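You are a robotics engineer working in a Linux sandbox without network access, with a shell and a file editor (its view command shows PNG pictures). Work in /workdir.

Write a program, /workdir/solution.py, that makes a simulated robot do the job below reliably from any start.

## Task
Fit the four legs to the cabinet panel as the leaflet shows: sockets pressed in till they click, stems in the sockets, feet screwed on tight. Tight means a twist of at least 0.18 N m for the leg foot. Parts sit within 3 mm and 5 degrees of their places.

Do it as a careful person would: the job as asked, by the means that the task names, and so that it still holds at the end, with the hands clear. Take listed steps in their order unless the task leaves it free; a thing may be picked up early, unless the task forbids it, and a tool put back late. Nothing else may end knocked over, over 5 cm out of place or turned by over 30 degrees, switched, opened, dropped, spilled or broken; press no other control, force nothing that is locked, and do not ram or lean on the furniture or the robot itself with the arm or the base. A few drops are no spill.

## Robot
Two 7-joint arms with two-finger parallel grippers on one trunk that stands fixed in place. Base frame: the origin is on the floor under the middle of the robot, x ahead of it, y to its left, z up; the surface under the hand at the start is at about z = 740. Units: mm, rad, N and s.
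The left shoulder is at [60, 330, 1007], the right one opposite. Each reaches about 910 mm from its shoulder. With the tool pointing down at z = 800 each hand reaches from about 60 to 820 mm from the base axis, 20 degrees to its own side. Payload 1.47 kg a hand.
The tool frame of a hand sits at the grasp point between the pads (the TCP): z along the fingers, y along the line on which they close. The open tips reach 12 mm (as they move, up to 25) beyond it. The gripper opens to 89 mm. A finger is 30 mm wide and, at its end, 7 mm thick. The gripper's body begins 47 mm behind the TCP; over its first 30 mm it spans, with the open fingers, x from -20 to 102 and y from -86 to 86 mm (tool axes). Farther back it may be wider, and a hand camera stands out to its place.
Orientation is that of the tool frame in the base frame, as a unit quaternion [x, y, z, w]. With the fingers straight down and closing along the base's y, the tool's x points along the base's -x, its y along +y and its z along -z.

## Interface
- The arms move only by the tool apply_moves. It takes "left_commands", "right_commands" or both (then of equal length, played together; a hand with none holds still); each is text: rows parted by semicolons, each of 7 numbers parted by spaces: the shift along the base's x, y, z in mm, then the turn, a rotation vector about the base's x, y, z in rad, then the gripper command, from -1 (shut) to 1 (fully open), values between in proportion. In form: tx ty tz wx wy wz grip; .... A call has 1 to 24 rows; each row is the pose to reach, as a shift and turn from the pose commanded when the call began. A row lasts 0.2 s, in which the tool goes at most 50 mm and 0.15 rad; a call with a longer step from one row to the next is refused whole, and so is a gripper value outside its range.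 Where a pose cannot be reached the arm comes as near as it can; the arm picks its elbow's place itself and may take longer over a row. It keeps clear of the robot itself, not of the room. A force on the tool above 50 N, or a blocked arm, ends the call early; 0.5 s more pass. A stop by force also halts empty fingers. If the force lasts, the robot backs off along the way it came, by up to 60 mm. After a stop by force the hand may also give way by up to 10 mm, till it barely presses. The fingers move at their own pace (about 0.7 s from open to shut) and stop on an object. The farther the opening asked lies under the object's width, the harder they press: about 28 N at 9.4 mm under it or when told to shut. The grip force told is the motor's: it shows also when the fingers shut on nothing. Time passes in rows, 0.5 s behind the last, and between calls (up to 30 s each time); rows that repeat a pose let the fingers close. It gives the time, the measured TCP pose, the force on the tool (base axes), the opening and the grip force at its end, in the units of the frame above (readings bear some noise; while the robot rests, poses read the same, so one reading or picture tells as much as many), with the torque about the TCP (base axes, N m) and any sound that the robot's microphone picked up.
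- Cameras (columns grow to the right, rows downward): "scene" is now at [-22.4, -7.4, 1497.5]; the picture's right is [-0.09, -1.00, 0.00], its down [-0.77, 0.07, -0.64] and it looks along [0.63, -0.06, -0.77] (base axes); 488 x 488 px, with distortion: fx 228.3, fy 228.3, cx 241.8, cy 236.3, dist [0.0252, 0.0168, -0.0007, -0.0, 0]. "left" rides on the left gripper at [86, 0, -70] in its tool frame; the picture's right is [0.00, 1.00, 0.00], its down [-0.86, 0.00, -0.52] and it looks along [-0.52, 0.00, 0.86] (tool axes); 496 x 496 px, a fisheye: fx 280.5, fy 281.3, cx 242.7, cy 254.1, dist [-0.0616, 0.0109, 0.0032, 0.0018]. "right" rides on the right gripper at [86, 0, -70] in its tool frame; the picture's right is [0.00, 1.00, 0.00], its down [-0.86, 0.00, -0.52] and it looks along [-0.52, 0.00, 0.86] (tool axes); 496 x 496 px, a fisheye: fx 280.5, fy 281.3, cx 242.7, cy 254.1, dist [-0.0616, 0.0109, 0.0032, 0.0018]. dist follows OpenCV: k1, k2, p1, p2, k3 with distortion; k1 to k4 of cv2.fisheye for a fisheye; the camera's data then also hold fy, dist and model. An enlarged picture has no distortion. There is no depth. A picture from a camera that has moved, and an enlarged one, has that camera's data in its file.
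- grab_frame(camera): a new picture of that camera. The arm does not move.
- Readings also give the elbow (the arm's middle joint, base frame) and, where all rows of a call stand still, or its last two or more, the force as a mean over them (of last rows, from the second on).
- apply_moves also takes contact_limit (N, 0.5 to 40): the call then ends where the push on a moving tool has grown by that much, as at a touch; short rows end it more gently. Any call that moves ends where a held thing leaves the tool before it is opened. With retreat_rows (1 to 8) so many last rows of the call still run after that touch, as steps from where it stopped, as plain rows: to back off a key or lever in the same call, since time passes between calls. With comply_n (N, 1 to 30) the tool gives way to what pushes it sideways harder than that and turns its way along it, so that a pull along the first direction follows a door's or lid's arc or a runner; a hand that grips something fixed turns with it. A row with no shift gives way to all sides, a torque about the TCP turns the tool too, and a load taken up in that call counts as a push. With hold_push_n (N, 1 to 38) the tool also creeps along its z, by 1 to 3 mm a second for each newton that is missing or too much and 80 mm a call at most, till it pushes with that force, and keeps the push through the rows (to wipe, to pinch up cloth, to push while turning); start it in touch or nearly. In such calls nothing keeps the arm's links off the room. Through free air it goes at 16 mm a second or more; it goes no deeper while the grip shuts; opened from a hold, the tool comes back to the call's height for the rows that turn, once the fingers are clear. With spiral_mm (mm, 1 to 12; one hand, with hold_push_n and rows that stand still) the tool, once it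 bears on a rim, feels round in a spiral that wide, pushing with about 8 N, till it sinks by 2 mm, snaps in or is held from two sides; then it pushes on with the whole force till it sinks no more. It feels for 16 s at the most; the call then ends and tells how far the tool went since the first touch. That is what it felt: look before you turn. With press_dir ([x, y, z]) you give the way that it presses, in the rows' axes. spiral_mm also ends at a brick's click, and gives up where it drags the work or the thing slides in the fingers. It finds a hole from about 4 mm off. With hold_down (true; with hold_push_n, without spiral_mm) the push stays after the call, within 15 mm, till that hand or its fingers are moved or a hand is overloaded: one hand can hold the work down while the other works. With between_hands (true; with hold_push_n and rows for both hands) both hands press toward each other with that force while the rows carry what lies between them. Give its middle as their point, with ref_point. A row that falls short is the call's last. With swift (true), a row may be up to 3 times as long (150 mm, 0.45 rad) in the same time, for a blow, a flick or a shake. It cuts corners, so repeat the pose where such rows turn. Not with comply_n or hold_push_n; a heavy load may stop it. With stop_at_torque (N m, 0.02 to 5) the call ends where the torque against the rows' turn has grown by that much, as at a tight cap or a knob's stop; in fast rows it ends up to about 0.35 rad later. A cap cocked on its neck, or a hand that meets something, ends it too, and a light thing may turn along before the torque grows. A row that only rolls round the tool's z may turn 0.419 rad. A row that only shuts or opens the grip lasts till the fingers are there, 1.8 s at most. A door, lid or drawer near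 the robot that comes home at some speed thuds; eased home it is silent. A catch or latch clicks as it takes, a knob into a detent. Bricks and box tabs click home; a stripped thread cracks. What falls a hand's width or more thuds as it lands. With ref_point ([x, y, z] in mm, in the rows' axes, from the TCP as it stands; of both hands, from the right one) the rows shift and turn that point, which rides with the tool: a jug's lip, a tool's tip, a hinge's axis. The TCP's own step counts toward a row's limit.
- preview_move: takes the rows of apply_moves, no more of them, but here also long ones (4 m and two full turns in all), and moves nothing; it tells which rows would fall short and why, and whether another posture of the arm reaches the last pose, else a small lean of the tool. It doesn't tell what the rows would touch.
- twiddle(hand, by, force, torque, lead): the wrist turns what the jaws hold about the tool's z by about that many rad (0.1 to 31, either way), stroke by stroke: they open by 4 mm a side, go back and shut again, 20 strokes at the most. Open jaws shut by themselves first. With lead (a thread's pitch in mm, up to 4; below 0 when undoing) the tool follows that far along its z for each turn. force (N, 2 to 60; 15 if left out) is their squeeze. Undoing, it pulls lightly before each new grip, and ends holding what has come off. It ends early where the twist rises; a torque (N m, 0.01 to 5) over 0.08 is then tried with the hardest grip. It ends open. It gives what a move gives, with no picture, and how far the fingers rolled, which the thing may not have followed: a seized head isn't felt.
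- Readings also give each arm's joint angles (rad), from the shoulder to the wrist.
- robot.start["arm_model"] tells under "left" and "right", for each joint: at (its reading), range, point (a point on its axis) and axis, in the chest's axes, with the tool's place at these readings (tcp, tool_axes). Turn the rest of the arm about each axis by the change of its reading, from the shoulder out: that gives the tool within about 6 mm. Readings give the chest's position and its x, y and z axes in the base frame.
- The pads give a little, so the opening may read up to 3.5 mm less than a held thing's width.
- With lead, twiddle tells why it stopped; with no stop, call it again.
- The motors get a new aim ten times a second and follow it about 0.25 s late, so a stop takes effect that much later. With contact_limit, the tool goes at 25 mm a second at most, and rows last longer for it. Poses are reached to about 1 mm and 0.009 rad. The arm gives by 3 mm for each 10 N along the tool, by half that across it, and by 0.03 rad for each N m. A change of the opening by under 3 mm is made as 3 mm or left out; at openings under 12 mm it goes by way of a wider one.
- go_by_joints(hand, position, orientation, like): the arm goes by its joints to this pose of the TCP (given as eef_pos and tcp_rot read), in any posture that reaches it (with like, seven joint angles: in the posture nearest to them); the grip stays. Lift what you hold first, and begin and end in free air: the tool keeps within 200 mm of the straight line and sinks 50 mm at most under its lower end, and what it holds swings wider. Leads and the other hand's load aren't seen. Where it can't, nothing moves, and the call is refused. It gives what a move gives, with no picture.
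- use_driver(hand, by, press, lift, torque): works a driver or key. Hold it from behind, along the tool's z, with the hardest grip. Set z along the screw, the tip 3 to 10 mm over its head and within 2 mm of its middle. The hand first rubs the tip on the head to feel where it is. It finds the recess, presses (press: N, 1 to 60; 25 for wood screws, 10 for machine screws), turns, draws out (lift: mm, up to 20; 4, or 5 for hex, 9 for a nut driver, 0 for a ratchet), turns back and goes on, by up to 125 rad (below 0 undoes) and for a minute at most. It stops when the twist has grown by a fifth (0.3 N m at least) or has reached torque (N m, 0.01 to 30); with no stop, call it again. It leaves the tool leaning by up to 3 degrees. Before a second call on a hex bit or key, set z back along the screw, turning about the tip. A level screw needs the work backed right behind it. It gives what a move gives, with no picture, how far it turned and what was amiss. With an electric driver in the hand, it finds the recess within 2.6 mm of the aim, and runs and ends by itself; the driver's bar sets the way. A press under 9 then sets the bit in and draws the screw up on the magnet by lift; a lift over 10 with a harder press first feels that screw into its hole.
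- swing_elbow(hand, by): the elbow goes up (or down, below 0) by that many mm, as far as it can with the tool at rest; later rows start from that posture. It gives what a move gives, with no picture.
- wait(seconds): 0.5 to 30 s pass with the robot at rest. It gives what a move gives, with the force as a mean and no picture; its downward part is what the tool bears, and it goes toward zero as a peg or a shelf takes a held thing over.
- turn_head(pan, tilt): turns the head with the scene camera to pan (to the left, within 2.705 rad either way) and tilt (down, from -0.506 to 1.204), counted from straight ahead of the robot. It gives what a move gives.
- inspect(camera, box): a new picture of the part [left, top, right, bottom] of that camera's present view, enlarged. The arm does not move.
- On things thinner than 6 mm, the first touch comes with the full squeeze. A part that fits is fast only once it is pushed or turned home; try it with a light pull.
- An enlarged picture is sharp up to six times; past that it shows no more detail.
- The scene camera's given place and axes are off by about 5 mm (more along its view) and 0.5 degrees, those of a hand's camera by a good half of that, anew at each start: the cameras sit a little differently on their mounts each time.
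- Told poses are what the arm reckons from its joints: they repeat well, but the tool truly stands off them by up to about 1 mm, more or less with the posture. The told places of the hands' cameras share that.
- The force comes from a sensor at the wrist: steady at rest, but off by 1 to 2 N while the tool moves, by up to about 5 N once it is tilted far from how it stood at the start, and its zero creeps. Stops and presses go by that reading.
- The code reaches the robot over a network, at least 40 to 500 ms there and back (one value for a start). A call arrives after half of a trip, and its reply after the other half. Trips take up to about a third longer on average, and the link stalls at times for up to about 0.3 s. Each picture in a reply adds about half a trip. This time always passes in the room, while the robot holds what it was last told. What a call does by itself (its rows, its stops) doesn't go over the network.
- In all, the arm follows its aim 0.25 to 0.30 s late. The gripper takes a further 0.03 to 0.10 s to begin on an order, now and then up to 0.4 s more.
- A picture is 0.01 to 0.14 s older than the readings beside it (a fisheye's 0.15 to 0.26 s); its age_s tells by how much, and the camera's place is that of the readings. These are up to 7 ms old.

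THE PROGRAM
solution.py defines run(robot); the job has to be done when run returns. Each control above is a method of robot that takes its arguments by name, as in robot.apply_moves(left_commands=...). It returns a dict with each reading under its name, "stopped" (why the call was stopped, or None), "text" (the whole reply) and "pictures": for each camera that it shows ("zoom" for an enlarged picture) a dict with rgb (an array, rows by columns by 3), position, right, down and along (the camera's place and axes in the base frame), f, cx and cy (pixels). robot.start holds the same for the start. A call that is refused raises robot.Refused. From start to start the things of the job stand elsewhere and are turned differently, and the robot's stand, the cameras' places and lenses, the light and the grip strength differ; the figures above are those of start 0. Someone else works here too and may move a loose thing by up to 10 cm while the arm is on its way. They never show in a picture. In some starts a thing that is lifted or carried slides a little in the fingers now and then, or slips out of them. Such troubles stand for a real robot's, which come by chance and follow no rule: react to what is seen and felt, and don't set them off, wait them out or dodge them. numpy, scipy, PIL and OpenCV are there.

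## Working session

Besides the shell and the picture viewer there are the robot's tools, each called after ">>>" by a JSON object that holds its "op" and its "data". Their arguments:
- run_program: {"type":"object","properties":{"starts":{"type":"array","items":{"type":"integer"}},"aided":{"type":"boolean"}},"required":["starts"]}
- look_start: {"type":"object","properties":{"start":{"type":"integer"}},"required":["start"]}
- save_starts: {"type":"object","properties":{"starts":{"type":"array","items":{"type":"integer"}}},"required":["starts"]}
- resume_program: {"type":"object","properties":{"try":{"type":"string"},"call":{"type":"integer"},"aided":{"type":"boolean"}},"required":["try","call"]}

Start 0 reads:
t: 0.0
left_eef_pos: [385.8, 67.3, 1054.9]
left_tcp_rot: [0.0, 1.0, 0.0, 0.0]
left_contact_force: [0.0, 0.0, 0.0]
left_moment: [0.0, 0.0, 0.0]
left_finger_gap: 88.9
left_grip_force: 0.2
left_joint angles: [0.698, -0.206, -0.016, 2.007, -0.003, 1.34, -2.459]
left_elbow: [54.0, 336.0, 1305.0]
right_eef_pos: [387.6, -252.4, 1077.2]
right_tcp_rot: [-0.001, 1.0, 0.0, 0.001]
right_contact_force: [0.0, 0.0, 0.0]
right_moment: [0.0, 0.0, 0.0]
right_finger_gap: 88.9
right_grip_force: 0.1
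right_joint angles: [1.306, -0.737, -0.726, 2.152, -0.464, 1.583, -2.426]
right_elbow: [50.0, -501.0, 1250.0]
chest position: [0.0, 0.1, 1007.1]
chest axes: [[1.0, 0.0004, 0.0], [-0.0004, 1.0, 0.0], [0.0, 0.0, 1.0]]
head pan, tilt: [-0.093, 0.881]
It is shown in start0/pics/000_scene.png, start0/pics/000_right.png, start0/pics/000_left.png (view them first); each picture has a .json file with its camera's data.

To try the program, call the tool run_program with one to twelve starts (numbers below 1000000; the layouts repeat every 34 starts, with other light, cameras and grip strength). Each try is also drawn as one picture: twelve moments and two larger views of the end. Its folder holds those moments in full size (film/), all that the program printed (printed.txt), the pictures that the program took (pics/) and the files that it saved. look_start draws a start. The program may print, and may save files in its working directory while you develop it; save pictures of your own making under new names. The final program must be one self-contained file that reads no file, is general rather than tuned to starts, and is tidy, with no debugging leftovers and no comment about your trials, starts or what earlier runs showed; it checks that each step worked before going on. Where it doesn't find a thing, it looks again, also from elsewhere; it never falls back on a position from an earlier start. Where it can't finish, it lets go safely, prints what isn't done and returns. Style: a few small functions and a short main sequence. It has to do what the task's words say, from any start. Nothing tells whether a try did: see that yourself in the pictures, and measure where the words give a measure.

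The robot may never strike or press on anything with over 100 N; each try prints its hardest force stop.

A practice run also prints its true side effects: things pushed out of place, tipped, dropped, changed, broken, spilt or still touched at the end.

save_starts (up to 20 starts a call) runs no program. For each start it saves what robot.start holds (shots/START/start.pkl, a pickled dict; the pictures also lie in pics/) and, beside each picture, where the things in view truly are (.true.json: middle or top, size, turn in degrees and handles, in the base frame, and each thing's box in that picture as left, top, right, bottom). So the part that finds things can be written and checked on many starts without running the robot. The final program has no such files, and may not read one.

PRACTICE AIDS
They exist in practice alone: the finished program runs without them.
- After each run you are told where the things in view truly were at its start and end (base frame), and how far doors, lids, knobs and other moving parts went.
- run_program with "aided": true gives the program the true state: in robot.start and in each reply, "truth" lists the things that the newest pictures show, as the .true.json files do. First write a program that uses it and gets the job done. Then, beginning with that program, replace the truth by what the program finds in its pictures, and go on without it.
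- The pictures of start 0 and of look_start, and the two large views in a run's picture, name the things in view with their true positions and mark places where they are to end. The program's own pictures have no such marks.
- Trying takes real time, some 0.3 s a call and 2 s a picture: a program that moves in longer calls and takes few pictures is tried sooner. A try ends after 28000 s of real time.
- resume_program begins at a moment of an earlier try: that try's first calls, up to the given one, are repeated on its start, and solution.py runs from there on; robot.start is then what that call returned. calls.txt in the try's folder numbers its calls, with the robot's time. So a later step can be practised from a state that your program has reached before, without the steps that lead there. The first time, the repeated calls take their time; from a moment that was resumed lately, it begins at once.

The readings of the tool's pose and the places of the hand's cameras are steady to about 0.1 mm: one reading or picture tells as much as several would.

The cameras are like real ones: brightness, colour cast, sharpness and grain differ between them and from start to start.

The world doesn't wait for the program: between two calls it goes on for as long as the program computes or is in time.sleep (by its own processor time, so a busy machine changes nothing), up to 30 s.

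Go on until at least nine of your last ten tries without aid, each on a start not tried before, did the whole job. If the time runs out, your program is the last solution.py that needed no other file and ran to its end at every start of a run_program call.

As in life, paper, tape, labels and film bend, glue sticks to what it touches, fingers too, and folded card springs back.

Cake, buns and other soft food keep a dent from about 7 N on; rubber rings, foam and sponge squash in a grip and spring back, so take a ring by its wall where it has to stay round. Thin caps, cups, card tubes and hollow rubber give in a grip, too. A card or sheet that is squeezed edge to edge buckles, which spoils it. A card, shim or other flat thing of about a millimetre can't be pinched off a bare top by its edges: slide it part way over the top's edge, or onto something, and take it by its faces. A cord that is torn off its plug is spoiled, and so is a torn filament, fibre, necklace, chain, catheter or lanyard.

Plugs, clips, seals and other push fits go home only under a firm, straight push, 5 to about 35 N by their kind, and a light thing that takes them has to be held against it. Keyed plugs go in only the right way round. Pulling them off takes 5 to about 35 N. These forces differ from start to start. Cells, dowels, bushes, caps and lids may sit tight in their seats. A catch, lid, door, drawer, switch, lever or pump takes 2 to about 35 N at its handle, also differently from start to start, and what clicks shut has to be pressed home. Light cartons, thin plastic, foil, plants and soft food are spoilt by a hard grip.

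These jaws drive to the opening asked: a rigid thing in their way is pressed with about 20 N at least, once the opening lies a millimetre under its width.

```bash
cd /workdir; ls -laR . | head -50; cat start0/pics/*.json; nproc; free -g; python3 -c "import cv2, scipy, numpy; print(cv2.__version__, scipy.__version__, numpy.__version__)"; python3 --version; pip list 2>/dev/null
```

```text
.:
total 16
drwxr-xr-x  4 agent agent 4096 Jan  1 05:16 .
drwxr-xr-x 22 root  root  4096 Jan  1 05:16 ..
drwxr-xr-x  2 agent agent 4096 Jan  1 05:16 pics
drwxr-xr-x  3 agent agent 4096 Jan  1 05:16 start0

./pics:
total 8
drwxr-xr-x 2 agent agent 4096 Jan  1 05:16 .
drwxr-xr-x 4 agent agent 4096 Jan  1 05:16 ..

./start0:
total 12
drwxr-xr-x 3 agent agent 4096 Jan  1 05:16 .
drwxr-xr-x 4 agent agent 4096 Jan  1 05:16 ..
drwxr-xr-x 2 agent agent 4096 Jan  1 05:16 pics

./start0/pics:
total 1028
drwxr-xr-x 2 agent agent   4096 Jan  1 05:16 .
drwxr-xr-x 3 agent agent   4096 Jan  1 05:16 ..
-rw-r--r-- 1 agent agent    268 Jan  1  1970 000_left.json
-rw-r--r-- 1 agent agent 367992 Jan  1  1970 000_left.png
-rw-r--r-- 1 agent agent    266 Jan  1  1970 000_right.json
-rw-r--r-- 1 agent agent 297069 Jan  1  1970 000_right.png
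-rw-r--r-- 1 agent agent    270 Jan  1  1970 000_scene.json
-rw-r--r-- 1 agent agent 364184 Jan  1  1970 000_scene.png
{"position": [299.4, 66.9, 1124.2], "right": [-0.0014, 1.0, 0.0013], "down": [0.8557, 0.0005, 0.5174], "along": [0.5174, 0.0018, -0.8557], "f": 280.5, "cx": 242.7, "cy": 254.1, "fy": 281.3, "dist": [-0.0616, 0.0109, 0.0032, 0.0018], "model": "fisheye", "age_s": 0.199}{"position": [300.8, -252.3, 1148.1], "right": [-0.0015, 1.0, -0.0], "down": [0.855, 0.0014, 0.5187], "along": [0.5187, 0.0007, -0.855], "f": 280.5, "cx": 242.7, "cy": 254.1, "fy": 281.3, "dist": [-0.0616, 0.0109, 0.0032, 0.0018], "model": "fisheye", "age_s": 0.217}{"position": [-22.4, -7.4, 1497.5], "right": [-0.0918, -0.9958, 0.0], "down": [-0.7679, 0.0708, -0.6367], "along": [0.634, -0.0585, -0.7711], "f": 228.3, "cx": 241.8, "cy": 236.3, "fy": 228.3, "dist": [0.0252, 0.0168, -0.0007, -0.0, 0], "model": "radial", "age_s": 0.02}2
               total        used        free      shared  buff/cache   available
Mem:               3           0           3           0           0           3
Swap:              0           0           0
4.12.0 1.16.1 2.3.5
Python 3.13.15
```

View /workdir/start0/pics/000_scene.png

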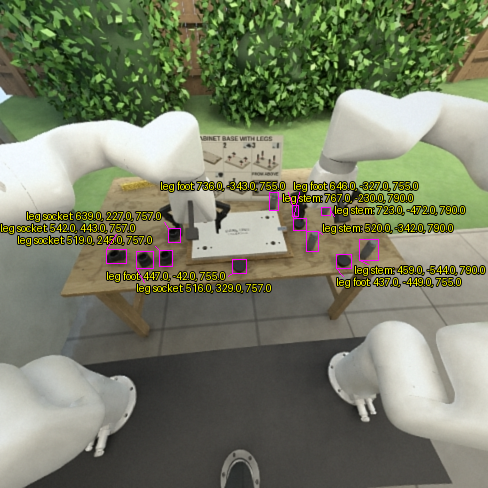

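View /workdir/start0/pics/000_right.png

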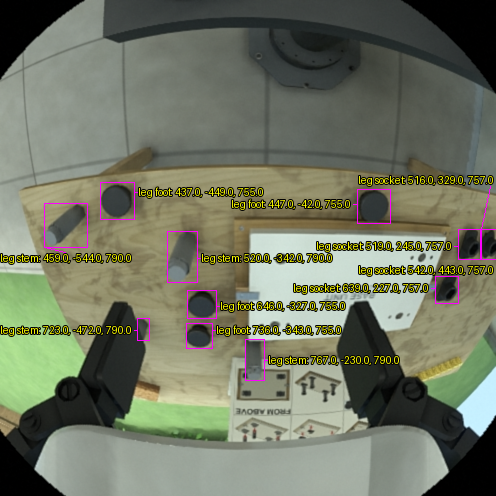

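View /workdir/start0/pics/000_left.png

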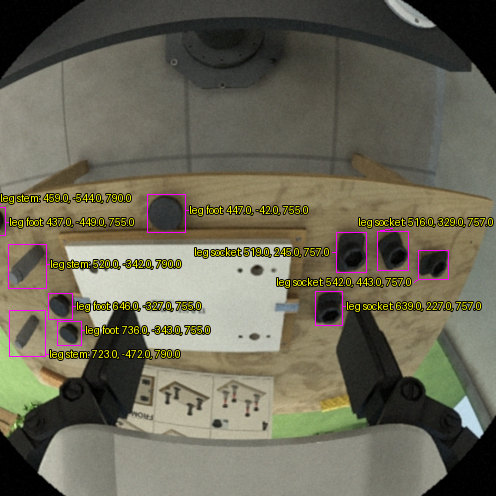

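>>> {"op": "save_starts", "data": {"starts": [0,1,2,3,4,5,6,7,8,9,10,11,12,13,14,15,16,17,18,19]}}

```text
shots/0: start.pkl, pics/000_scene.true.json, pics/000_right.true.json, pics/000_left.true.json
shots/1: start.pkl, pics/000_scene.true.json, pics/000_right.true.json, pics/000_left.true.json
shots/2: start.pkl, pics/000_scene.true.json, pics/000_right.true.json, pics/000_left.true.json
shots/3: start.pkl, pics/000_scene.true.json, pics/000_right.true.json, pics/000_left.true.json
shots/4: start.pkl, pics/000_scene.true.json, pics/000_right.true.json, pics/000_left.true.json
shots/5: start.pkl, pics/000_scene.true.json, pics/000_right.true.json, pics/000_left.true.json
shots/6: start.pkl, pics/000_scene.true.json, pics/000_right.true.json, pics/000_left.true.json
shots/7: start.pkl, pics/000_scene.true.json, pics/000_right.true.json, pics/000_left.true.json
shots/8: start.pkl, pics/000_scene.true.json, pics/000_right.true.json, pics/000_left.true.json
shots/9: start.pkl, pics/000_scene.true.json, pics/000_right.true.json, pics/000_left.true.json
shots/10: start.pkl, pics/000_scene.true.json, pics/000_right.true.json, pics/000_left.true.json
shots/11: start.pkl, pics/000_scene.true.json, pics/000_right.true.json, pics/000_left.true.json
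shots/12: start.pkl, pics/000_scene.true.json, pics/000_right.true.json, pics/000_left.true.json
shots/13: start.pkl, pics/000_scene.true.json, pics/000_right.true.json, pics/000_left.true.json
shots/14: start.pkl, pics/000_scene.true.json, pics/000_right.true.json, pics/000_left.true.json
shots/15: start.pkl, pics/000_scene.true.json, pics/000_right.true.json, pics/000_left.true.json
shots/16: start.pkl, pics/000_scene.true.json, pics/000_right.true.json, pics/000_left.true.json
shots/17: start.pkl, pics/000_scene.true.json, pics/000_right.true.json, pics/000_left.true.json
shots/18: start.pkl, pics/000_scene.true.json, pics/000_right.true.json, pics/000_left.true.json
shots/19: start.pkl, pics/000_scene.true.json, pics/000_right.true.json, pics/000_left.true.json
```

>>> {"op": "look_start", "data": {"start": 1}}

```text
t: 0.0
left_eef_pos: [452.6, 97.4, 991.4]
left_tcp_rot: [-0.001, 1.0, 0.0, 0.0]
left_contact_force: [0.0, 0.0, 0.0]
left_moment: [0.0, 0.0, 0.0]
left_finger_gap: 88.8
left_grip_force: 0.1
left_joint angles: [0.475, -0.059, 0.058, 2.037, 0.003, 1.162, -2.609]
left_elbow: [90.0, 311.0, 1303.0]
right_eef_pos: [402.0, -229.1, 1042.4]
right_tcp_rot: [0.0, 1.0, -0.001, 0.0]
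right_contact_force: [0.0, 0.0, 0.0]
right_moment: [0.0, 0.0, 0.0]
right_finger_gap: 88.8
right_grip_force: 0.0
right_joint angles: [1.342, -0.663, -0.791, 2.204, -0.457, 1.454, -2.414]
right_elbow: [62.2, -485.9, 1261.0]
chest position: [0.0, 0.1, 1007.0]
chest axes: [[1.0, 0.0004, 0.0], [-0.0004, 1.0, 0.0], [0.0, 0.0, 1.0]]
head pan, tilt: [-0.087, 0.869]
pictures: runs/002_start1/pics/000_scene.png, runs/002_start1/pics/000_right.png, runs/002_start1/pics/000_left.png
```

```bash
cd /workdir; ls -R shots/0; cat shots/0/pics/000_scene.true.json; echo; python3 -c "
import pickle
d=pickle.load(open('shots/0/start.pkl','rb'))
for k,v in d.items():
    if k=='pictures':
        for c,p in v.items():
            print(c,{a:(b if a!='rgb' else b.shape) for a,b in p.items()})
    else: print(k,':',v)
"
```

```text
shots/0:
pics
start.pkl

shots/0/pics:
000_left.json
000_left.png
000_left.true.json
000_right.json
000_right.png
000_right.true.json
000_scene.json
000_scene.png
000_scene.true.json
{"time_s": 0.0, "things": [{"name": "leg stem", "centre": [723.0, -472.0, 790.0], "size": [34.0, 34.0, 100.0], "yaw": -67.0, "tilt": 0, "foot_top_z": [740.0, 840.0], "box": [321, 207, 330, 215]}, {"name": "leg stem", "centre": [459.0, -544.0, 790.0], "size": [34.0, 34.0, 100.0], "yaw": -87.0, "tilt": 0, "foot_top_z": [740.0, 840.0], "box": [359, 239, 378, 260]}, {"name": "leg stem", "centre": [767.0, -230.0, 790.0], "size": [34.0, 34.0, 100.0], "yaw": -145.0, "tilt": 0, "foot_top_z": [740.0, 840.0], "box": [269, 192, 278, 210]}, {"name": "leg stem", "centre": [520.0, -342.0, 790.0], "size": [34.0, 34.0, 100.0], "yaw": 154.0, "tilt": 0, "foot_top_z": [740.0, 840.0], "box": [306, 231, 318, 251]}, {"name": "leg socket", "centre": [519.0, 245.0, 757.0], "size": [72.0, 46.0, 35.0], "yaw":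 4.0, "tilt": 0, "foot_top_z": [740.0, 775.0], "box": [159, 250, 172, 266]}, {"name": "leg foot", "centre": [447.0, -42.0, 755.0], "size": [52.0, 52.0, 30.0], "yaw": -111.0, "tilt": 0, "foot_top_z": [740.0, 770.0], "box": [232, 259, 246, 273]}, {"name": "leg socket", "centre": [542.0, 443.0, 757.0], "size": [72.0, 46.0, 35.0], "yaw": 104.0, "tilt": 0, "foot_top_z": [740.0, 775.0], "box": [106, 249, 126, 263]}, {"name": "leg foot", "centre": [437.0, -449.0, 755.0], "size": [52.0, 52.0, 30.0], "yaw": -90.0, "tilt": 0, "foot_top_z": [740.0, 770.0], "box": [336, 254, 351, 268]}, {"name": "leg socket", "centre": [639.0, 227.0, 757.0], "size": [72.0, 46.0, 35.0], "yaw": 3.0, "tilt": 0, "foot_top_z": [740.0, 775.0], "box": [168, 228, 180, 242]}, {"name": "leg foot", "centre": [646.0, -327.0, 755.0], "size": [52.0, 52.0, 30.0], "yaw": 157.0, "tilt": 0, "foot_top_z": [740.0, 770.0], "box": [293, 218, 306, 230]}, {"name": "leg socket", "centre": [516.0, 329.0, 757.0], "size": [72.0, 46.0, 35.0], "yaw": 35.0, "tilt": 0, "foot_top_z": [740.0, 775.0], "box": [136, 251, 153, 268]}, {"name": "leg foot", "centre": [736.0, -343.0, 755.0], "size": [52.0, 52.0, 30.0], "yaw": 78.0, "tilt": 0, "foot_top_z": [740.0, 770.0], "box": [292, 205, 298, 216]}]}
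stopped : None
text : t: 0.0
left_eef_pos: [385.8, 67.3, 1054.9]
left_tcp_rot: [0.0, 1.0, 0.0, 0.0]
left_contact_force: [0.0, 0.0, 0.0]
left_moment: [0.0, 0.0, 0.0]
left_finger_gap: 88.9
left_grip_force: 0.2
left_joint angles: [0.698, -0.206, -0.016, 2.007, -0.003, 1.34, -2.459]
left_elbow: [54.0, 336.0, 1305.0]
right_eef_pos: [387.6, -252.4, 1077.2]
right_tcp_rot: [-0.001, 1.0, 0.0, 0.001]
right_contact_force: [0.0, 0.0, 0.0]
right_moment: [0.0, 0.0, 0.0]
right_finger_gap: 88.9
right_grip_force: 0.1
right_joint angles: [1.306, -0.737, -0.726, 2.152, -0.464, 1.583, -2.426]
right_elbow: [50.0, -501.0, 1250.0]
chest position: [0.0, 0.1, 1007.1]
chest axes: [[1.0, 0.0004, 0.0], [-0.0004, 1.0, 0.0], [0.0, 0.0, 1.0]]
head pan, tilt: [-0.093, 0.881]
t : 0.0
left_eef_pos : [385.8, 67.3, 1054.9]
left_tcp_rot : [0.0, 1.0, 0.0, 0.0]
left_contact_force : [0.0, 0.0, 0.0]
left_moment : [0.0, 0.0, 0.0]
left_finger_gap : 88.9
left_grip_force : 0.2
left_joint angles : [0.698, -0.206, -0.016, 2.007, -0.003, 1.34, -2.459]
left_elbow : [54.0, 336.0, 1305.0]
right_eef_pos : [387.6, -252.4, 1077.2]
right_tcp_rot : [-0.001, 1.0, 0.0, 0.001]
right_contact_force : [0.0, 0.0, 0.0]
right_moment : [0.0, 0.0, 0.0]
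right_finger_gap : 88.9
right_grip_force : 0.1
right_joint angles : [1.306, -0.737, -0.726, 2.152, -0.464, 1.583, -2.426]
right_elbow : [50.0, -501.0, 1250.0]
chest position : [0.0, 0.1, 1007.1]
chest axes : [[1.0, 0.0004, 0.0], [-0.0004, 1.0, 0.0], [0.0, 0.0, 1.0]]
head pan, tilt : [-0.093, 0.881]
scene {'position': array([ -22.4,   -7.4, 1497.5]), 'right': array([-0.0918, -0.9958,  0.    ]), 'down': array([-0.7679,  0.0708, -0.6367]), 'along': array([ 0.634 , -0.0585, -0.7711]), 'f': 228.3, 'cx': 241.8, 'cy': 236.3, 'fy': 228.3, 'dist': array([ 0.0252,  0.0168, -0.0007, -0.    ,  0.    ]), 'model': 'radial', 'age_s': 0.02, 'rgb': (488, 488, 3)}
right {'position': array([ 300.8, -252.3, 1148.1]), 'right': array([-0.0015,  1.    , -0.    ]), 'down': array([0.855 , 0.0014, 0.5187]), 'along': array([ 5.187e-01,  7.000e-04, -8.550e-01]), 'f': 280.5, 'cx': 242.7, 'cy': 254.1, 'fy': 281.3, 'dist': array([-0.0616,  0.0109,  0.0032,  0.0018]), 'model': 'fisheye', 'age_s': 0.217, 'rgb': (496, 496, 3)}
left {'position': array([ 299.4,   66.9, 1124.2]), 'right': array([-0.0014,  1.    ,  0.0013]), 'down': array([8.557e-01, 5.000e-04, 5.174e-01]), 'along': array([ 0.5174,  0.0018, -0.8557]), 'f': 280.5, 'cx': 242.7, 'cy': 254.1, 'fy': 281.3, 'dist': array([-0.0616,  0.0109,  0.0032,  0.0018]), 'model': 'fisheye', 'age_s': 0.199, 'rgb': (496, 496, 3)}
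arm_model : {'left': {'at': [0.69761, -0.2056, -0.01658, 2.00661, -0.00384, 1.34094, -2.45899], 'range': [[-3.05433, 3.05433], [-2.02458, 2.05949], [-3.05433, 3.05433], [-0.05236, 3.15905], [-3.05433, 3.05433], [-1.65806, 3.10669], [-3.05433, 3.05433]], 'point': [[60.0, 330.0, 0.0], [60.0, 330.0, 0.0], [14.2, 368.4, 286.8], [54.1, 336.1, 297.5], [326.8, 114.9, 294.8], [326.8, 114.9, 294.8], [385.8, 67.0, 197.8]], 'axis': [[0.0, 0.0, -1.0], [0.6424, 0.7664, 0.0], [0.1564, -0.1311, -0.979], [0.6299, 0.7767, -0.0034], [-0.7557, 0.6139, 0.2282], [0.6306, 0.7761, 0.0004], [0.0, -0.0005, 1.0]], 'slides': [False, False, False, False, False, False, False], 'tcp': [385.8, 67.1, 48.0], 'tool_axes': [[-1.0, -0.0003, 0.0], [-0.0003, 1.0, 0.0005], [0.0, 0.0005, -1.0]]}, 'right': {'at': [1.30481, -0.73705, -0.72606, 2.15286, -0.46391, 1.58301, -2.42548], 'range': [[-3.05433, 3.05433], [-2.02458, 2.05949], [-3.05433, 3.05433], [-0.05236, 3.15905], [-3.05433, 3.05433], [-1.65806, 3.10669], [-3.05433, 3.05433]], 'point': [[60.0, -330.0, 0.0], [60.0, -330.0, 0.0], [8.2, -520.0, 216.9], [49.5, -501.1, 243.3], [329.7, -302.8, 317.1], [329.7, -302.8, 317.1], [387.2, -252.9, 220.1]], 'axis': [[0.0, 0.0, 1.0], [-0.9649, 0.2628, 0.0], [-0.1766, -0.6485, 0.7404], [-0.5923, 0.6708, 0.4463], [0.7538, 0.657, 0.0129], [-0.6571, 0.7538, -0.0013], [0.0014, -0.0005, -1.0]], 'slides': [False, False, False, False, False, False, False], 'tcp': [387.4, -253.0, 70.3], 'tool_axes': [[-1.0, -0.0008, -0.0014], [-0.0008, 1.0, -0.0005], [0.0014, -0.0005, -1.0]]}}
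```

View /workdir/runs/002_start1/pics/000_scene.png

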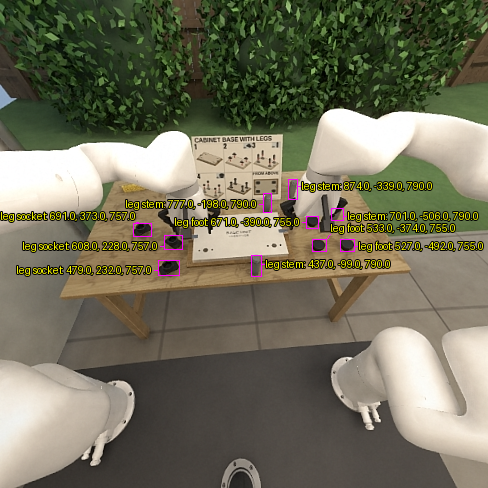

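```bash
cd /workdir; cat > solution.py <<'EOF'
import numpy as np
def rows(d, n, grip=1, w=(0,0,0)):
    return ";".join(" ".join("%.4f"%v for v in list(np.array(d)*(i+1)/n)+list(np.array(w)*(i+1)/n)+[grip]) for i in range(n))
def run(robot):
    r = robot.apply_moves(left_commands=rows([-60,300,0],8), right_commands=rows([-60,-200,0],8))
    print(r["text"]); print(r.keys()); print(r["pictures"].keys())
    r = robot.inspect(camera="scene", box=[190,125,290,215])
    print(r["text"]); print({k:(v if k!='rgb' else v.shape) for k,v in r["pictures"]["zoom"].items()})
    r = robot.inspect(camera="scene", box=[190,165,245,215])
    r = robot.inspect(camera="scene", box=[235,165,290,215])
    r = robot.inspect(camera="scene", box=[180,190,300,280])
    r = robot.inspect(camera="scene", box=[90,190,200,290])
    r = robot.inspect(camera="scene", box=[280,180,400,290])
    r = robot.grab_frame(camera="scene")
    print(r["text"])
EOF
```

```text
(no output)
```

>>> {"op": "run_program", "data": {"starts": [0], "aided": true}}

```text
start 0: the program ran to its end; ended at 3 s after 8 calls; force stops 0; side effects: none; picture: runs/003_start0/film.png
truly, at the start (base frame, mm): leg stem middle [723.0, -472.0, 790.0], turned -67.0 degrees; leg stem middle [459.0, -544.0, 790.0], turned -87.0 degrees; leg stem middle [767.0, -230.0, 790.0], turned -145.0 degrees; leg stem middle [520.0, -342.0, 790.0], turned 154.0 degrees; leg socket middle [519.0, 245.0, 757.0], turned 4.0 degrees; leg foot middle [447.0, -42.0, 755.0], turned -111.0 degrees; leg socket middle [542.0, 443.0, 757.0], turned 104.0 degrees; leg foot middle [437.0, -449.0, 755.0], turned -90.0 degrees; leg socket middle [639.0, 227.0, 757.0], turned 3.0 degrees; leg foot middle [646.0,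 -327.0, 755.0], turned 157.0 degrees; leg socket middle [516.0, 329.0, 757.0], turned 35.0 degrees; leg foot middle [736.0, -343.0, 755.0], turned 78.0 degrees
truly, at the end (base frame, mm): leg stem middle [723.0, -472.0, 790.0], turned -67.0 degrees; leg stem middle [459.0, -544.0, 790.0], turned -87.0 degrees; leg stem middle [767.0, -230.0, 790.0], turned -145.0 degrees; leg stem middle [520.0, -342.0, 790.0], turned 154.0 degrees; leg socket middle [519.0, 245.0, 757.0], turned 4.0 degrees; leg foot middle [447.0, -42.0, 755.0], turned -111.0 degrees; leg socket middle [542.0, 443.0, 757.0], turned 104.0 degrees; leg foot middle [437.0, -449.0, 755.0], turned -90.0 degrees; leg socket middle [639.0, 227.0, 757.0], turned 3.0 degrees; leg foot middle [646.0, -327.0, 755.0], turned 157.0 degrees; leg socket middle [516.0, 329.0, 757.0], turned 35.0 degrees; leg foot middle [736.0, -343.0, 755.0], turned 78.0 degrees
t: 2.3
left_eef_pos: [325.7, 367.5, 1054.9]
left_tcp_rot: [-0.001, 1.0, -0.001, 0.0]
left_contact_force: [-0.1, 0.2, -0.1]
left_moment: [-0.02, -0.01, 0.0]
left_finger_gap: 88.9
left_grip_force: 0.1
left_joint angles: [0.555, -0.845, -0.45, 2.389, -0.33, 1.546, -2.887]
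left_elbow: [-86.8, 447.9, 1237.1]
right_eef_pos: [327.0, -453.1, 1077.4]
right_tcp_rot: [-0.001, 1.0, 0.0, 0.001]
right_contact_force: [-0.1, 0.1, 0.0]
right_moment: [-0.02, 0.0, 0.0]
right_finger_gap: 88.9
right_grip_force: 0.1
right_joint angles: [0.99, -1.138, -0.726, 2.21, -0.682, 1.869, -2.745]
right_elbow: [-48.0, -558.2, 1166.0]
left joints allow a turn about the tool's z of: [1.396, -6.283]
right joints allow a turn about the tool's z of: [6.283, -1.047]
chest position: [0.0, 0.1, 1007.1]
chest axes: [[1.0, 0.0, 0.0], [0.0, 1.0, 0.0], [0.0, 0.0, 1.0]]
head pan, tilt: [-0.093, 0.881]
dict_keys(['stopped', 'text', 't', 'left_eef_pos', 'left_tcp_rot', 'left_contact_force', 'left_moment', 'left_finger_gap', 'left_grip_force', 'left_joint angles', 'left_elbow', 'right_eef_pos', 'right_tcp_rot', 'right_contact_force', 'right_moment', 'right_finger_gap', 'right_grip_force', 'right_joint angles', 'right_elbow', "left joints allow a turn about the tool's z of", "right joints allow a turn about the tool's z of", 'chest position', 'chest axes', 'head pan, tilt', 'truth', 'pictures'])
dict_keys([])
4.89 times; it has an f, cx and cy of its own
{'position': array([ -22.4,   -7.4, 1497.5]), 'right': array([-9.220e-02, -9.957e-01, -1.000e-04]), 'down': array([-0.7678,  0.0711, -0.6367]), 'along': array([ 0.634 , -0.0586, -0.7711]), 'f': 1115.3, 'cx': 252.7, 'cy': 565.5, 'age_s': 0.024, 'rgb': (488, 488, 3)}
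taken
```

```bash
cd /workdir; ls -R runs/003_start0; cat runs/003_start0/calls.txt
```

```text
runs/003_start0:
calls.txt
film
film.png
pics
printed.txt
solution.py

runs/003_start0/film:
00_0s.png
01_0s.png
02_0s.png
03_3s.png
04_3s.png
05_3s.png
06_3s.png
07_3s.png
08_3s.png
09_3s.png
10_3s.png
11_3s.png

runs/003_start0/pics:
000_left.json
000_left.png
000_right.json
000_right.png
000_scene.json
000_scene.png
002_zoom.json
002_zoom.png
003_zoom.json
003_zoom.png
004_zoom.json
004_zoom.png
005_zoom.json
005_zoom.png
006_zoom.json
006_zoom.png
007_zoom.json
007_zoom.png
008_scene.json
008_scene.png
1 2.3 s apply_moves
2 2.4 s inspect
3 2.5 s inspect
4 2.6 s inspect
5 2.8 s inspect
6 2.9 s inspect
7 3.0 s inspect
8 3.2 s grab_frame
```

```bash
cd /workdir; mkdir -p tmp; cat > mont.py <<'EOF'
import sys
from PIL import Image
# usage: mont.py out cols scale files...
out=sys.argv[1]; cols=int(sys.argv[2]); sc=float(sys.argv[3])
ims=[Image.open(f).convert('RGB') for f in sys.argv[4:]]
ims=[i.resize((int(i.width*sc),int(i.height*sc)),Image.LANCZOS) for i in ims]
w=max(i.width for i in ims); h=max(i.height for i in ims)
rows=(len(ims)+cols-1)//cols
M=Image.new('RGB',(w*cols,h*rows))
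for k,i in enumerate(ims): M.paste(i,((k%cols)*w,(k//cols)*h))
M.save(out)
EOF
python3 mont.py tmp/a.png 1 2 runs/003_start0/pics/002_zoom.png; python3 mont.py tmp/b.png 2 1.5 runs/003_start0/pics/00[3-4]_zoom.png;  python3 mont.py tmp/c.png 3 1.2 runs/003_start0/pics/00[5-7]_zoom.png
```

```text
(no output)
```

View /workdir/tmp/a.png

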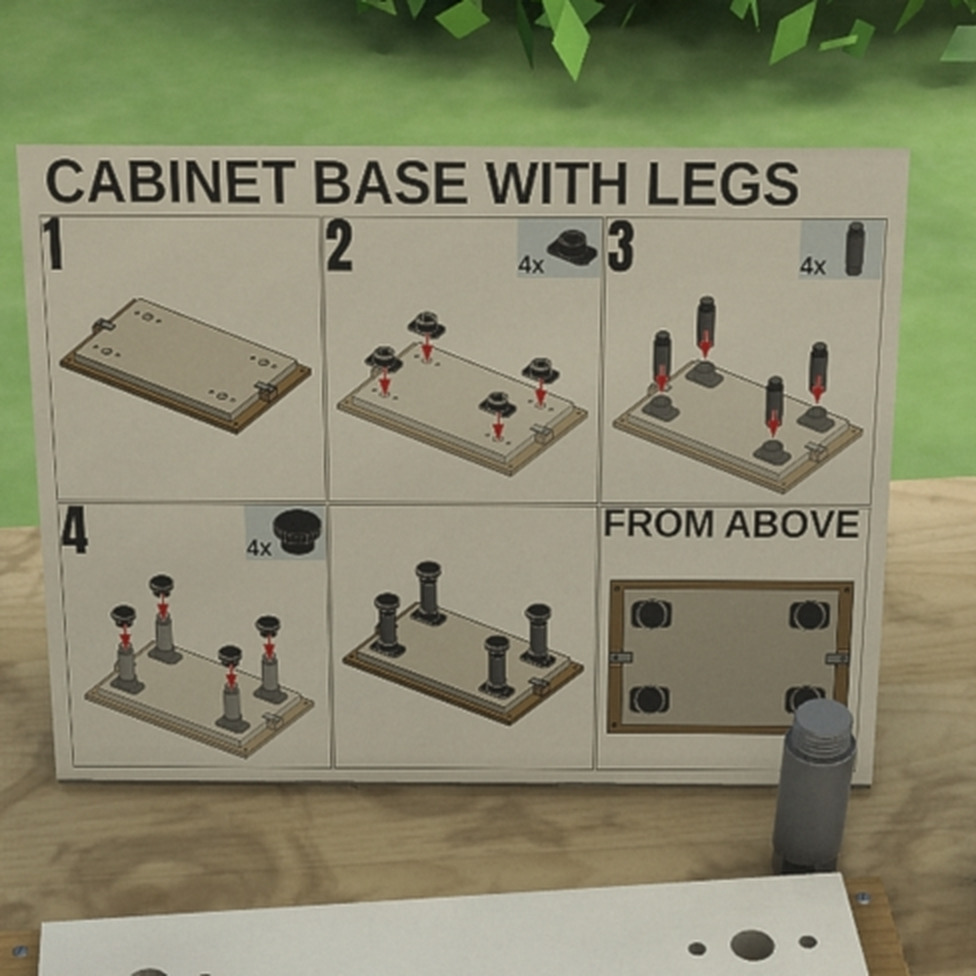

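View /workdir/tmp/c.png

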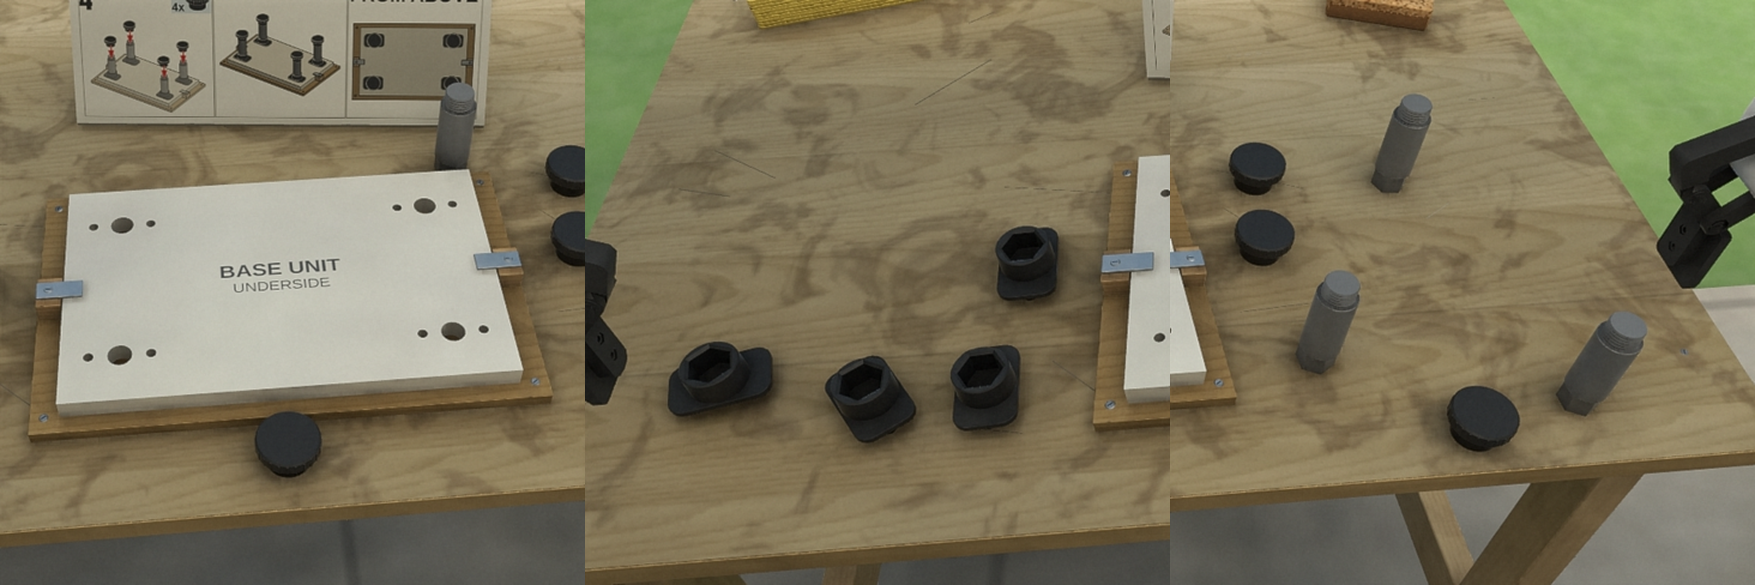

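View /workdir/runs/003_start0/film.png

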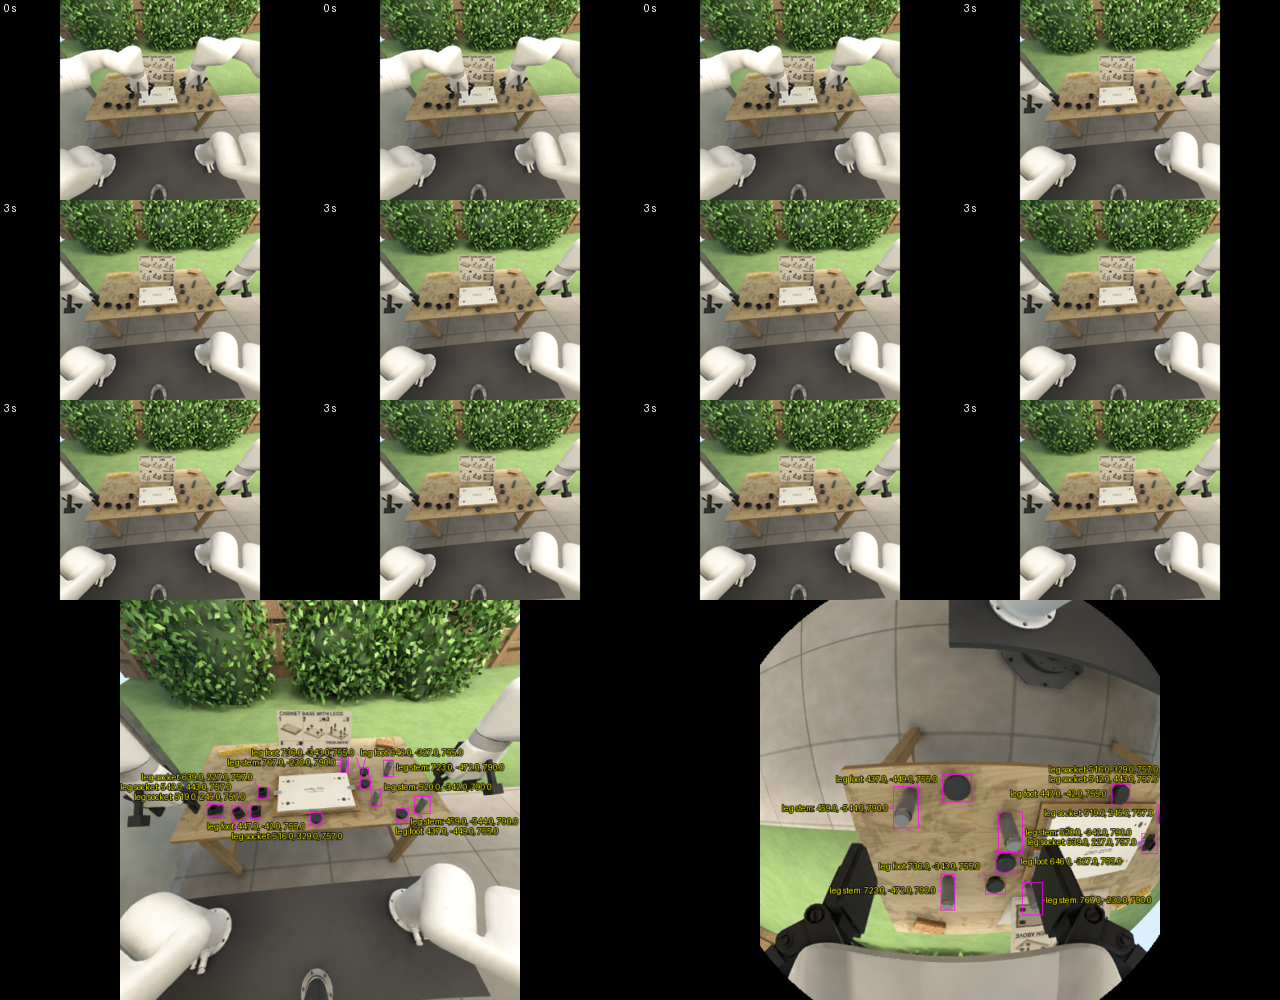

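```bash
cd /workdir; python3 mont.py tmp/a.png 4 1 shots/{0,1,2,3,4,5,6,7,8,9,10,11}/pics/000_scene.png; cat > lay.py <<'EOF'
import json,glob,pickle
import numpy as np
for s in range(20):
    th={}
    for c in ('scene','left','right'):
        for t in json.load(open(f'shots/{s}/pics/000_{c}.true.json'))['things']:
            th[(t['name'],tuple(t['centre']))]=t
    d=pickle.load(open(f'shots/{s}/start.pkl','rb'))
    print(s, 'L',d['left_eef_pos'],'R',d['right_eef_pos'],'chest',d['chest position'], d['head pan, tilt'], d['pictures']['scene']['position'])
    for n in sorted(set(k[0] for k in th)):
        print('   ',n,[ (int(k[1][0]),int(k[1][1]),int(k[1][2])) for k,t in th.items() if k[0]==n], set((tuple(t['size']),t['tilt']) for k,t in th.items() if k[0]==n))
EOF
python3 lay.py
```

```text
0 L [385.8, 67.3, 1054.9] R [387.6, -252.4, 1077.2] chest [0.0, 0.1, 1007.1] [-0.093, 0.881] [ -22.4   -7.4 1497.5]
    leg foot [(447, -42, 755), (437, -449, 755), (646, -327, 755), (736, -343, 755)] {((52.0, 52.0, 30.0), 0)}
    leg socket [(519, 245, 757), (542, 443, 757), (639, 227, 757), (516, 329, 757)] {((72.0, 46.0, 35.0), 0)}
    leg stem [(723, -472, 790), (459, -544, 790), (767, -230, 790), (520, -342, 790)] {((34.0, 34.0, 100.0), 0)}
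1 L [452.6, 97.4, 991.4] R [402.0, -229.1, 1042.4] chest [0.0, 0.1, 1007.0] [-0.087, 0.869] [ -22.8   -6.9 1499.7]
    leg foot [(775, -300, 755), (527, -492, 755), (671, -390, 755), (533, -374, 755)] {((52.0, 52.0, 30.0), 0)}
    leg socket [(608, 228, 757), (479, 232, 757), (755, 209, 757), (691, 373, 757)] {((72.0, 46.0, 35.0), 0)}
    leg stem [(437, -99, 790), (701, -506, 790), (874, -339, 790), (777, -198, 790)] {((34.0, 34.0, 100.0), 0)}
2 L [363.7, 144.6, 1093.6] R [401.2, -231.4, 1043.2] chest [0.1, 0.0, 1007.1] [-0.059, 0.935] [ -26.6   -4.5 1494.5]
    leg foot [(451, -346, 755), (525, -416, 755), (558, -342, 755), (681, -475, 755)] {((52.0, 52.0, 30.0), 0)}
    leg socket [(466, 252, 757), (592, 457, 757), (677, 200, 757), (691, 382, 757)] {((72.0, 46.0, 35.0), 0)}
    leg stem [(461, -117, 790), (540, -517, 790), (648, -325, 790), (745, -307, 790)] {((34.0, 34.0, 100.0), 0)}
3 L [380.4, 93.4, 1078.5] R [422.4, -326.0, 1012.1] chest [0.0, 0.1, 1007.2] [-0.052, 0.906] [ -24.8   -4.1 1496.8]
    leg foot [(597, -248, 755), (445, -100, 755), (699, -303, 755), (465, -226, 755)] {((52.0, 52.0, 30.0), 0)}
    leg socket [(731, 337, 757), (481, 336, 757), (634, 329, 757), (724, 450, 757)] {((72.0, 46.0, 35.0), 0)}
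    leg stem [(521, -326, 790), (851, -195, 790), (880, -314, 790), (508, -390, 790)] {((34.0, 34.0, 100.0), 0)}
4 L [418.5, 196.9, 1053.0] R [585.6, -312.9, 1014.9] chest [0.0, -0.0, 1007.2] [-0.024, 0.784] [ -18.    -2.  1506.7]
    leg foot [(609, -255, 755), (465, -251, 755), (810, -239, 755), (792, -401, 755)] {((52.0, 52.0, 30.0), 0)}
    leg socket [(671, 363, 757), (461, 357, 757), (568, 372, 757), (626, 542, 757)] {((72.0, 46.0, 35.0), 0)}
    leg stem [(450, 22, 790), (621, -459, 790), (740, -246, 790), (612, -330, 790)] {((34.0, 34.0, 100.0), 0)}
5 L [405.0, 224.4, 1054.4] R [437.5, -151.8, 1068.0] chest [-0.1, 0.0, 1007.1] [0.12, 0.916] [ -25.7    9.2 1496. ]
    leg foot [(461, -200, 755), (648, -270, 755), (564, -141, 755), (432, -38, 755)] {((52.0, 52.0, 30.0), 0)}
    leg socket [(537, 458, 757), (449, 356, 758), (672, 459, 757), (546, 676, 757)] {((72.0, 46.0, 35.0), 2), ((72.0, 46.0, 35.0), 0)}
    leg stem [(440, 132, 790), (676, -139, 790), (756, -203, 790), (782, -329, 790)] {((34.0, 34.0, 100.0), 0)}
6 L [429.9, 170.4, 1020.5] R [389.7, -249.0, 1079.9] chest [-0.0, 0.0, 1006.9] [0.089, 0.922] [ -25.8    6.8 1495.5]
    leg foot [(474, -215, 755), (452, -318, 755), (579, -453, 755), (638, -291, 755)] {((52.0, 52.0, 30.0), 0)}
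    leg socket [(614, 296, 757), (484, 502, 757), (448, 121, 757), (705, 382, 757)] {((72.0, 46.0, 35.0), 0)}
    leg stem [(635, -209, 790), (536, -300, 790), (732, -356, 790), (733, -218, 790)] {((34.0, 34.0, 100.0), 0)}
7 L [433.2, 160.3, 1023.2] R [407.4, -219.9, 1082.1] chest [0.0, 0.0, 1007.1] [-0.07, 0.773] [ -17.8   -5.9 1507.5]
    leg foot [(452, -314, 755), (673, -501, 755), (781, -392, 755), (546, -354, 755)] {((52.0, 52.0, 30.0), 0)}
    leg socket [(654, 212, 757), (552, 436, 757), (709, 308, 757), (535, 296, 757)] {((72.0, 46.0, 35.0), 0)}
    leg stem [(430, -146, 790), (490, -503, 790), (668, -279, 790), (810, -295, 790)] {((34.0, 34.0, 100.0), 0)}
8 L [359.8, 153.9, 1092.3] R [401.2, -230.1, 1038.6] chest [-0.1, 0.1, 1007.1] [-0.023, 0.88] [ -23.2   -1.8 1498.8]
    leg foot [(509, -425, 755), (781, -260, 755), (461, -38, 755), (604, -347, 755)] {((52.0, 52.0, 30.0), 0)}
    leg socket [(769, 301, 757), (515, 339, 757), (454, 236, 758), (602, 428, 757)] {((72.0, 46.0, 35.0), 2), ((72.0, 46.0, 35.0), 0)}
    leg stem [(704, -233, 790), (727, -420, 790), (645, -238, 790), (575, -227, 790)] {((34.0, 34.0, 100.0), 0)}
9 L [435.9, 154.9, 1071.4] R [435.7, -156.2, 1007.2] chest [0.0, 0.1, 1006.9] [0.024, 0.949] [ -27.1    1.8 1493.5]
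    leg foot [(455, 91, 755), (752, -169, 755), (479, -198, 755), (767, -361, 755)] {((52.0, 52.0, 30.0), 0)}
    leg socket [(468, 414, 757), (662, 564, 757), (452, 235, 758), (603, 417, 757)] {((72.0, 46.0, 35.0), 2), ((72.0, 46.0, 35.0), 0)}
    leg stem [(635, -180, 790), (685, -381, 790), (858, -185, 790), (454, -377, 790)] {((34.0, 34.0, 100.0), 0)}
10 L [382.2, 260.5, 1096.5] R [450.5, -104.2, 1013.1] chest [-0.1, -0.0, 1006.9] [0.278, 0.901] [ -27.3   21.3 1497.3]
    leg foot [(434, 10, 755), (530, -65, 755), (585, -217, 755), (446, 227, 755)] {((52.0, 52.0, 30.0), 0)}
    leg socket [(443, 446, 757), (450, 595, 757), (579, 547, 757), (618, 655, 757)] {((72.0, 46.0, 35.0), 0)}
    leg stem [(823, -19, 790), (625, -54, 790), (632, -137, 790), (774, -209, 790)] {((34.0, 34.0, 100.0), 0)}
11 L [387.2, 57.3, 1096.7] R [423.0, -325.9, 1034.3] chest [-0.0, 0.1, 1007.1] [0.017, 0.897] [-2.4100e+01  1.3000e+00  1.4975e+03]
    leg foot [(417, -186, 755), (615, -305, 755), (729, -400, 755), (467, -303, 755)] {((52.0, 52.0, 30.0), 0)}
    leg socket [(476, 240, 757), (543, 500, 757), (569, 297, 757), (666, 297, 757)] {((72.0, 46.0, 35.0), 0)}
    leg stem [(553, -391, 790), (550, -485, 790), (895, -390, 790), (752, -290, 790)] {((34.0, 34.0, 100.0), 0)}
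12 L [452.0, 99.0, 1047.1] R [426.4, -321.1, 1014.6] chest [-0.1, -0.0, 1007.0] [-0.068, 0.848] [ -21.6   -5.5 1501.3]
    leg foot [(450, -240, 755), (555, -537, 755), (870, -305, 755), (589, -402, 755)] {((52.0, 52.0, 30.0), 0)}
    leg socket [(485, 224, 757), (521, 392, 757), (671, 294, 757), (595, 259, 757)] {((72.0, 46.0, 35.0), 0)}
    leg stem [(714, -393, 790), (490, -424, 790), (770, -459, 790), (648, -292, 790)] {((34.0, 34.0, 100.0), 0)}
13 L [433.5, 161.7, 1011.3] R [431.5, -253.7, 1020.1] chest [0.0, -0.0, 1007.1] [0.065, 0.899] [ -24.3    5.  1497.4]
    leg foot [(543, -461, 755), (456, -191, 755), (436, -72, 755), (847, -441, 755)] {((52.0, 52.0, 30.0), 0)}
    leg socket [(591, 300, 757), (605, 404, 757), (488, 515, 757), (713, 290, 757)] {((72.0, 46.0, 35.0), 0)}
    leg stem [(614, -232, 790), (566, -349, 790), (476, -315, 790), (707, -287, 790)] {((34.0, 34.0, 100.0), 0)}
14 L [431.8, 166.0, 1023.3] R [405.8, -222.3, 1048.7] chest [-0.2, 0.2, 1007.2] [0.049, 0.927] [ -25.9    3.7 1495.2]
    leg foot [(493, -340, 755), (661, -313, 755), (554, -239, 755), (465, -225, 755)] {((52.0, 52.0, 30.0), 0)}
    leg socket [(454, 431, 757), (673, 415, 757), (576, 355, 757), (636, 525, 757)] {((72.0, 46.0, 35.0), 0)}
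    leg stem [(645, -181, 790), (654, -390, 790), (724, -448, 790), (755, -266, 790)] {((34.0, 34.0, 100.0), 0)}
15 L [423.8, 185.8, 1078.4] R [368.6, -130.4, 1085.4] chest [-0.0, -0.1, 1007.0] [0.12, 0.929] [ -26.5    9.1 1495.1]
    leg foot [(431, -17, 755), (832, -142, 755), (720, -192, 755), (445, -155, 755)] {((52.0, 52.0, 30.0), 0)}
    leg socket [(443, 227, 757), (552, 457, 757), (651, 572, 757), (666, 444, 757)] {((72.0, 46.0, 35.0), 0)}
    leg stem [(519, -286, 790), (457, -274, 790), (524, -148, 790), (591, -172, 790)] {((34.0, 34.0, 100.0), 0)}
16 L [442.0, 137.3, 1040.0] R [439.3, -341.0, 993.8] chest [-0.1, -0.1, 1007.0] [-0.115, 0.728] [ -16.1   -9.9 1511.4]
    leg foot [(442, -197, 755), (469, -457, 755), (549, -379, 755), (771, -448, 755)] {((52.0, 52.0, 30.0), 0)}
    leg socket [(569, 301, 757), (721, 430, 757), (714, 241, 757), (486, 221, 757)] {((72.0, 46.0, 35.0), 0)}
    leg stem [(857, -300, 790), (726, -334, 790), (451, -311, 790), (798, -319, 790)] {((34.0, 34.0, 100.0), 0)}
17 L [417.7, 200.1, 1038.9] R [362.9, -147.4, 1090.3] chest [0.0, 0.1, 1007.0] [0.103, 0.944] [ -27.3    7.7 1493.9]
    leg foot [(452, -173, 755), (504, -272, 755), (434, 34, 755), (664, -173, 755)] {((52.0, 52.0, 30.0), 0)}
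    leg socket [(533, 405, 757), (491, 532, 757), (656, 377, 757), (764, 519, 757)] {((72.0, 46.0, 35.0), 0)}
    leg stem [(553, -188, 790), (620, -406, 790), (647, -300, 790), (719, -304, 790)] {((34.0, 34.0, 100.0), 0)}
18 L [376.6, 106.9, 1067.2] R [402.2, -229.4, 1096.9] chest [-0.1, 0.0, 1007.1] [0.061, 0.845] [ -21.3    4.8 1501.6]
    leg foot [(486, -435, 755), (680, -373, 755), (476, -195, 755), (445, -33, 755)] {((52.0, 52.0, 30.0), 0)}
    leg socket [(473, 333, 757), (727, 419, 757), (549, 563, 757), (776, 326, 757)] {((72.0, 46.0, 35.0), 0)}
    leg stem [(826, -353, 790), (559, -323, 790), (731, -234, 790), (461, -309, 790)] {((34.0, 34.0, 100.0), 0)}
19 L [428.7, 417.6, 999.9] R [462.6, -4.0, 1074.0] chest [-0.1, -0.1, 1006.9] [0.281, 0.829] [ -23.6   22.6 1502.8]
    leg foot [(462, -74, 755), (594, -222, 755), (570, -118, 755), (439, 129, 755)] {((52.0, 52.0, 30.0), 0)}
    leg socket [(472, 524, 757), (475, 620, 757), (719, 546, 757), (610, 572, 757)] {((72.0, 46.0, 35.0), 0)}
    leg stem [(464, 241, 790), (575, -23, 790), (835, 25, 790), (826, -107, 790)] {((34.0, 34.0, 100.0), 0)}
```

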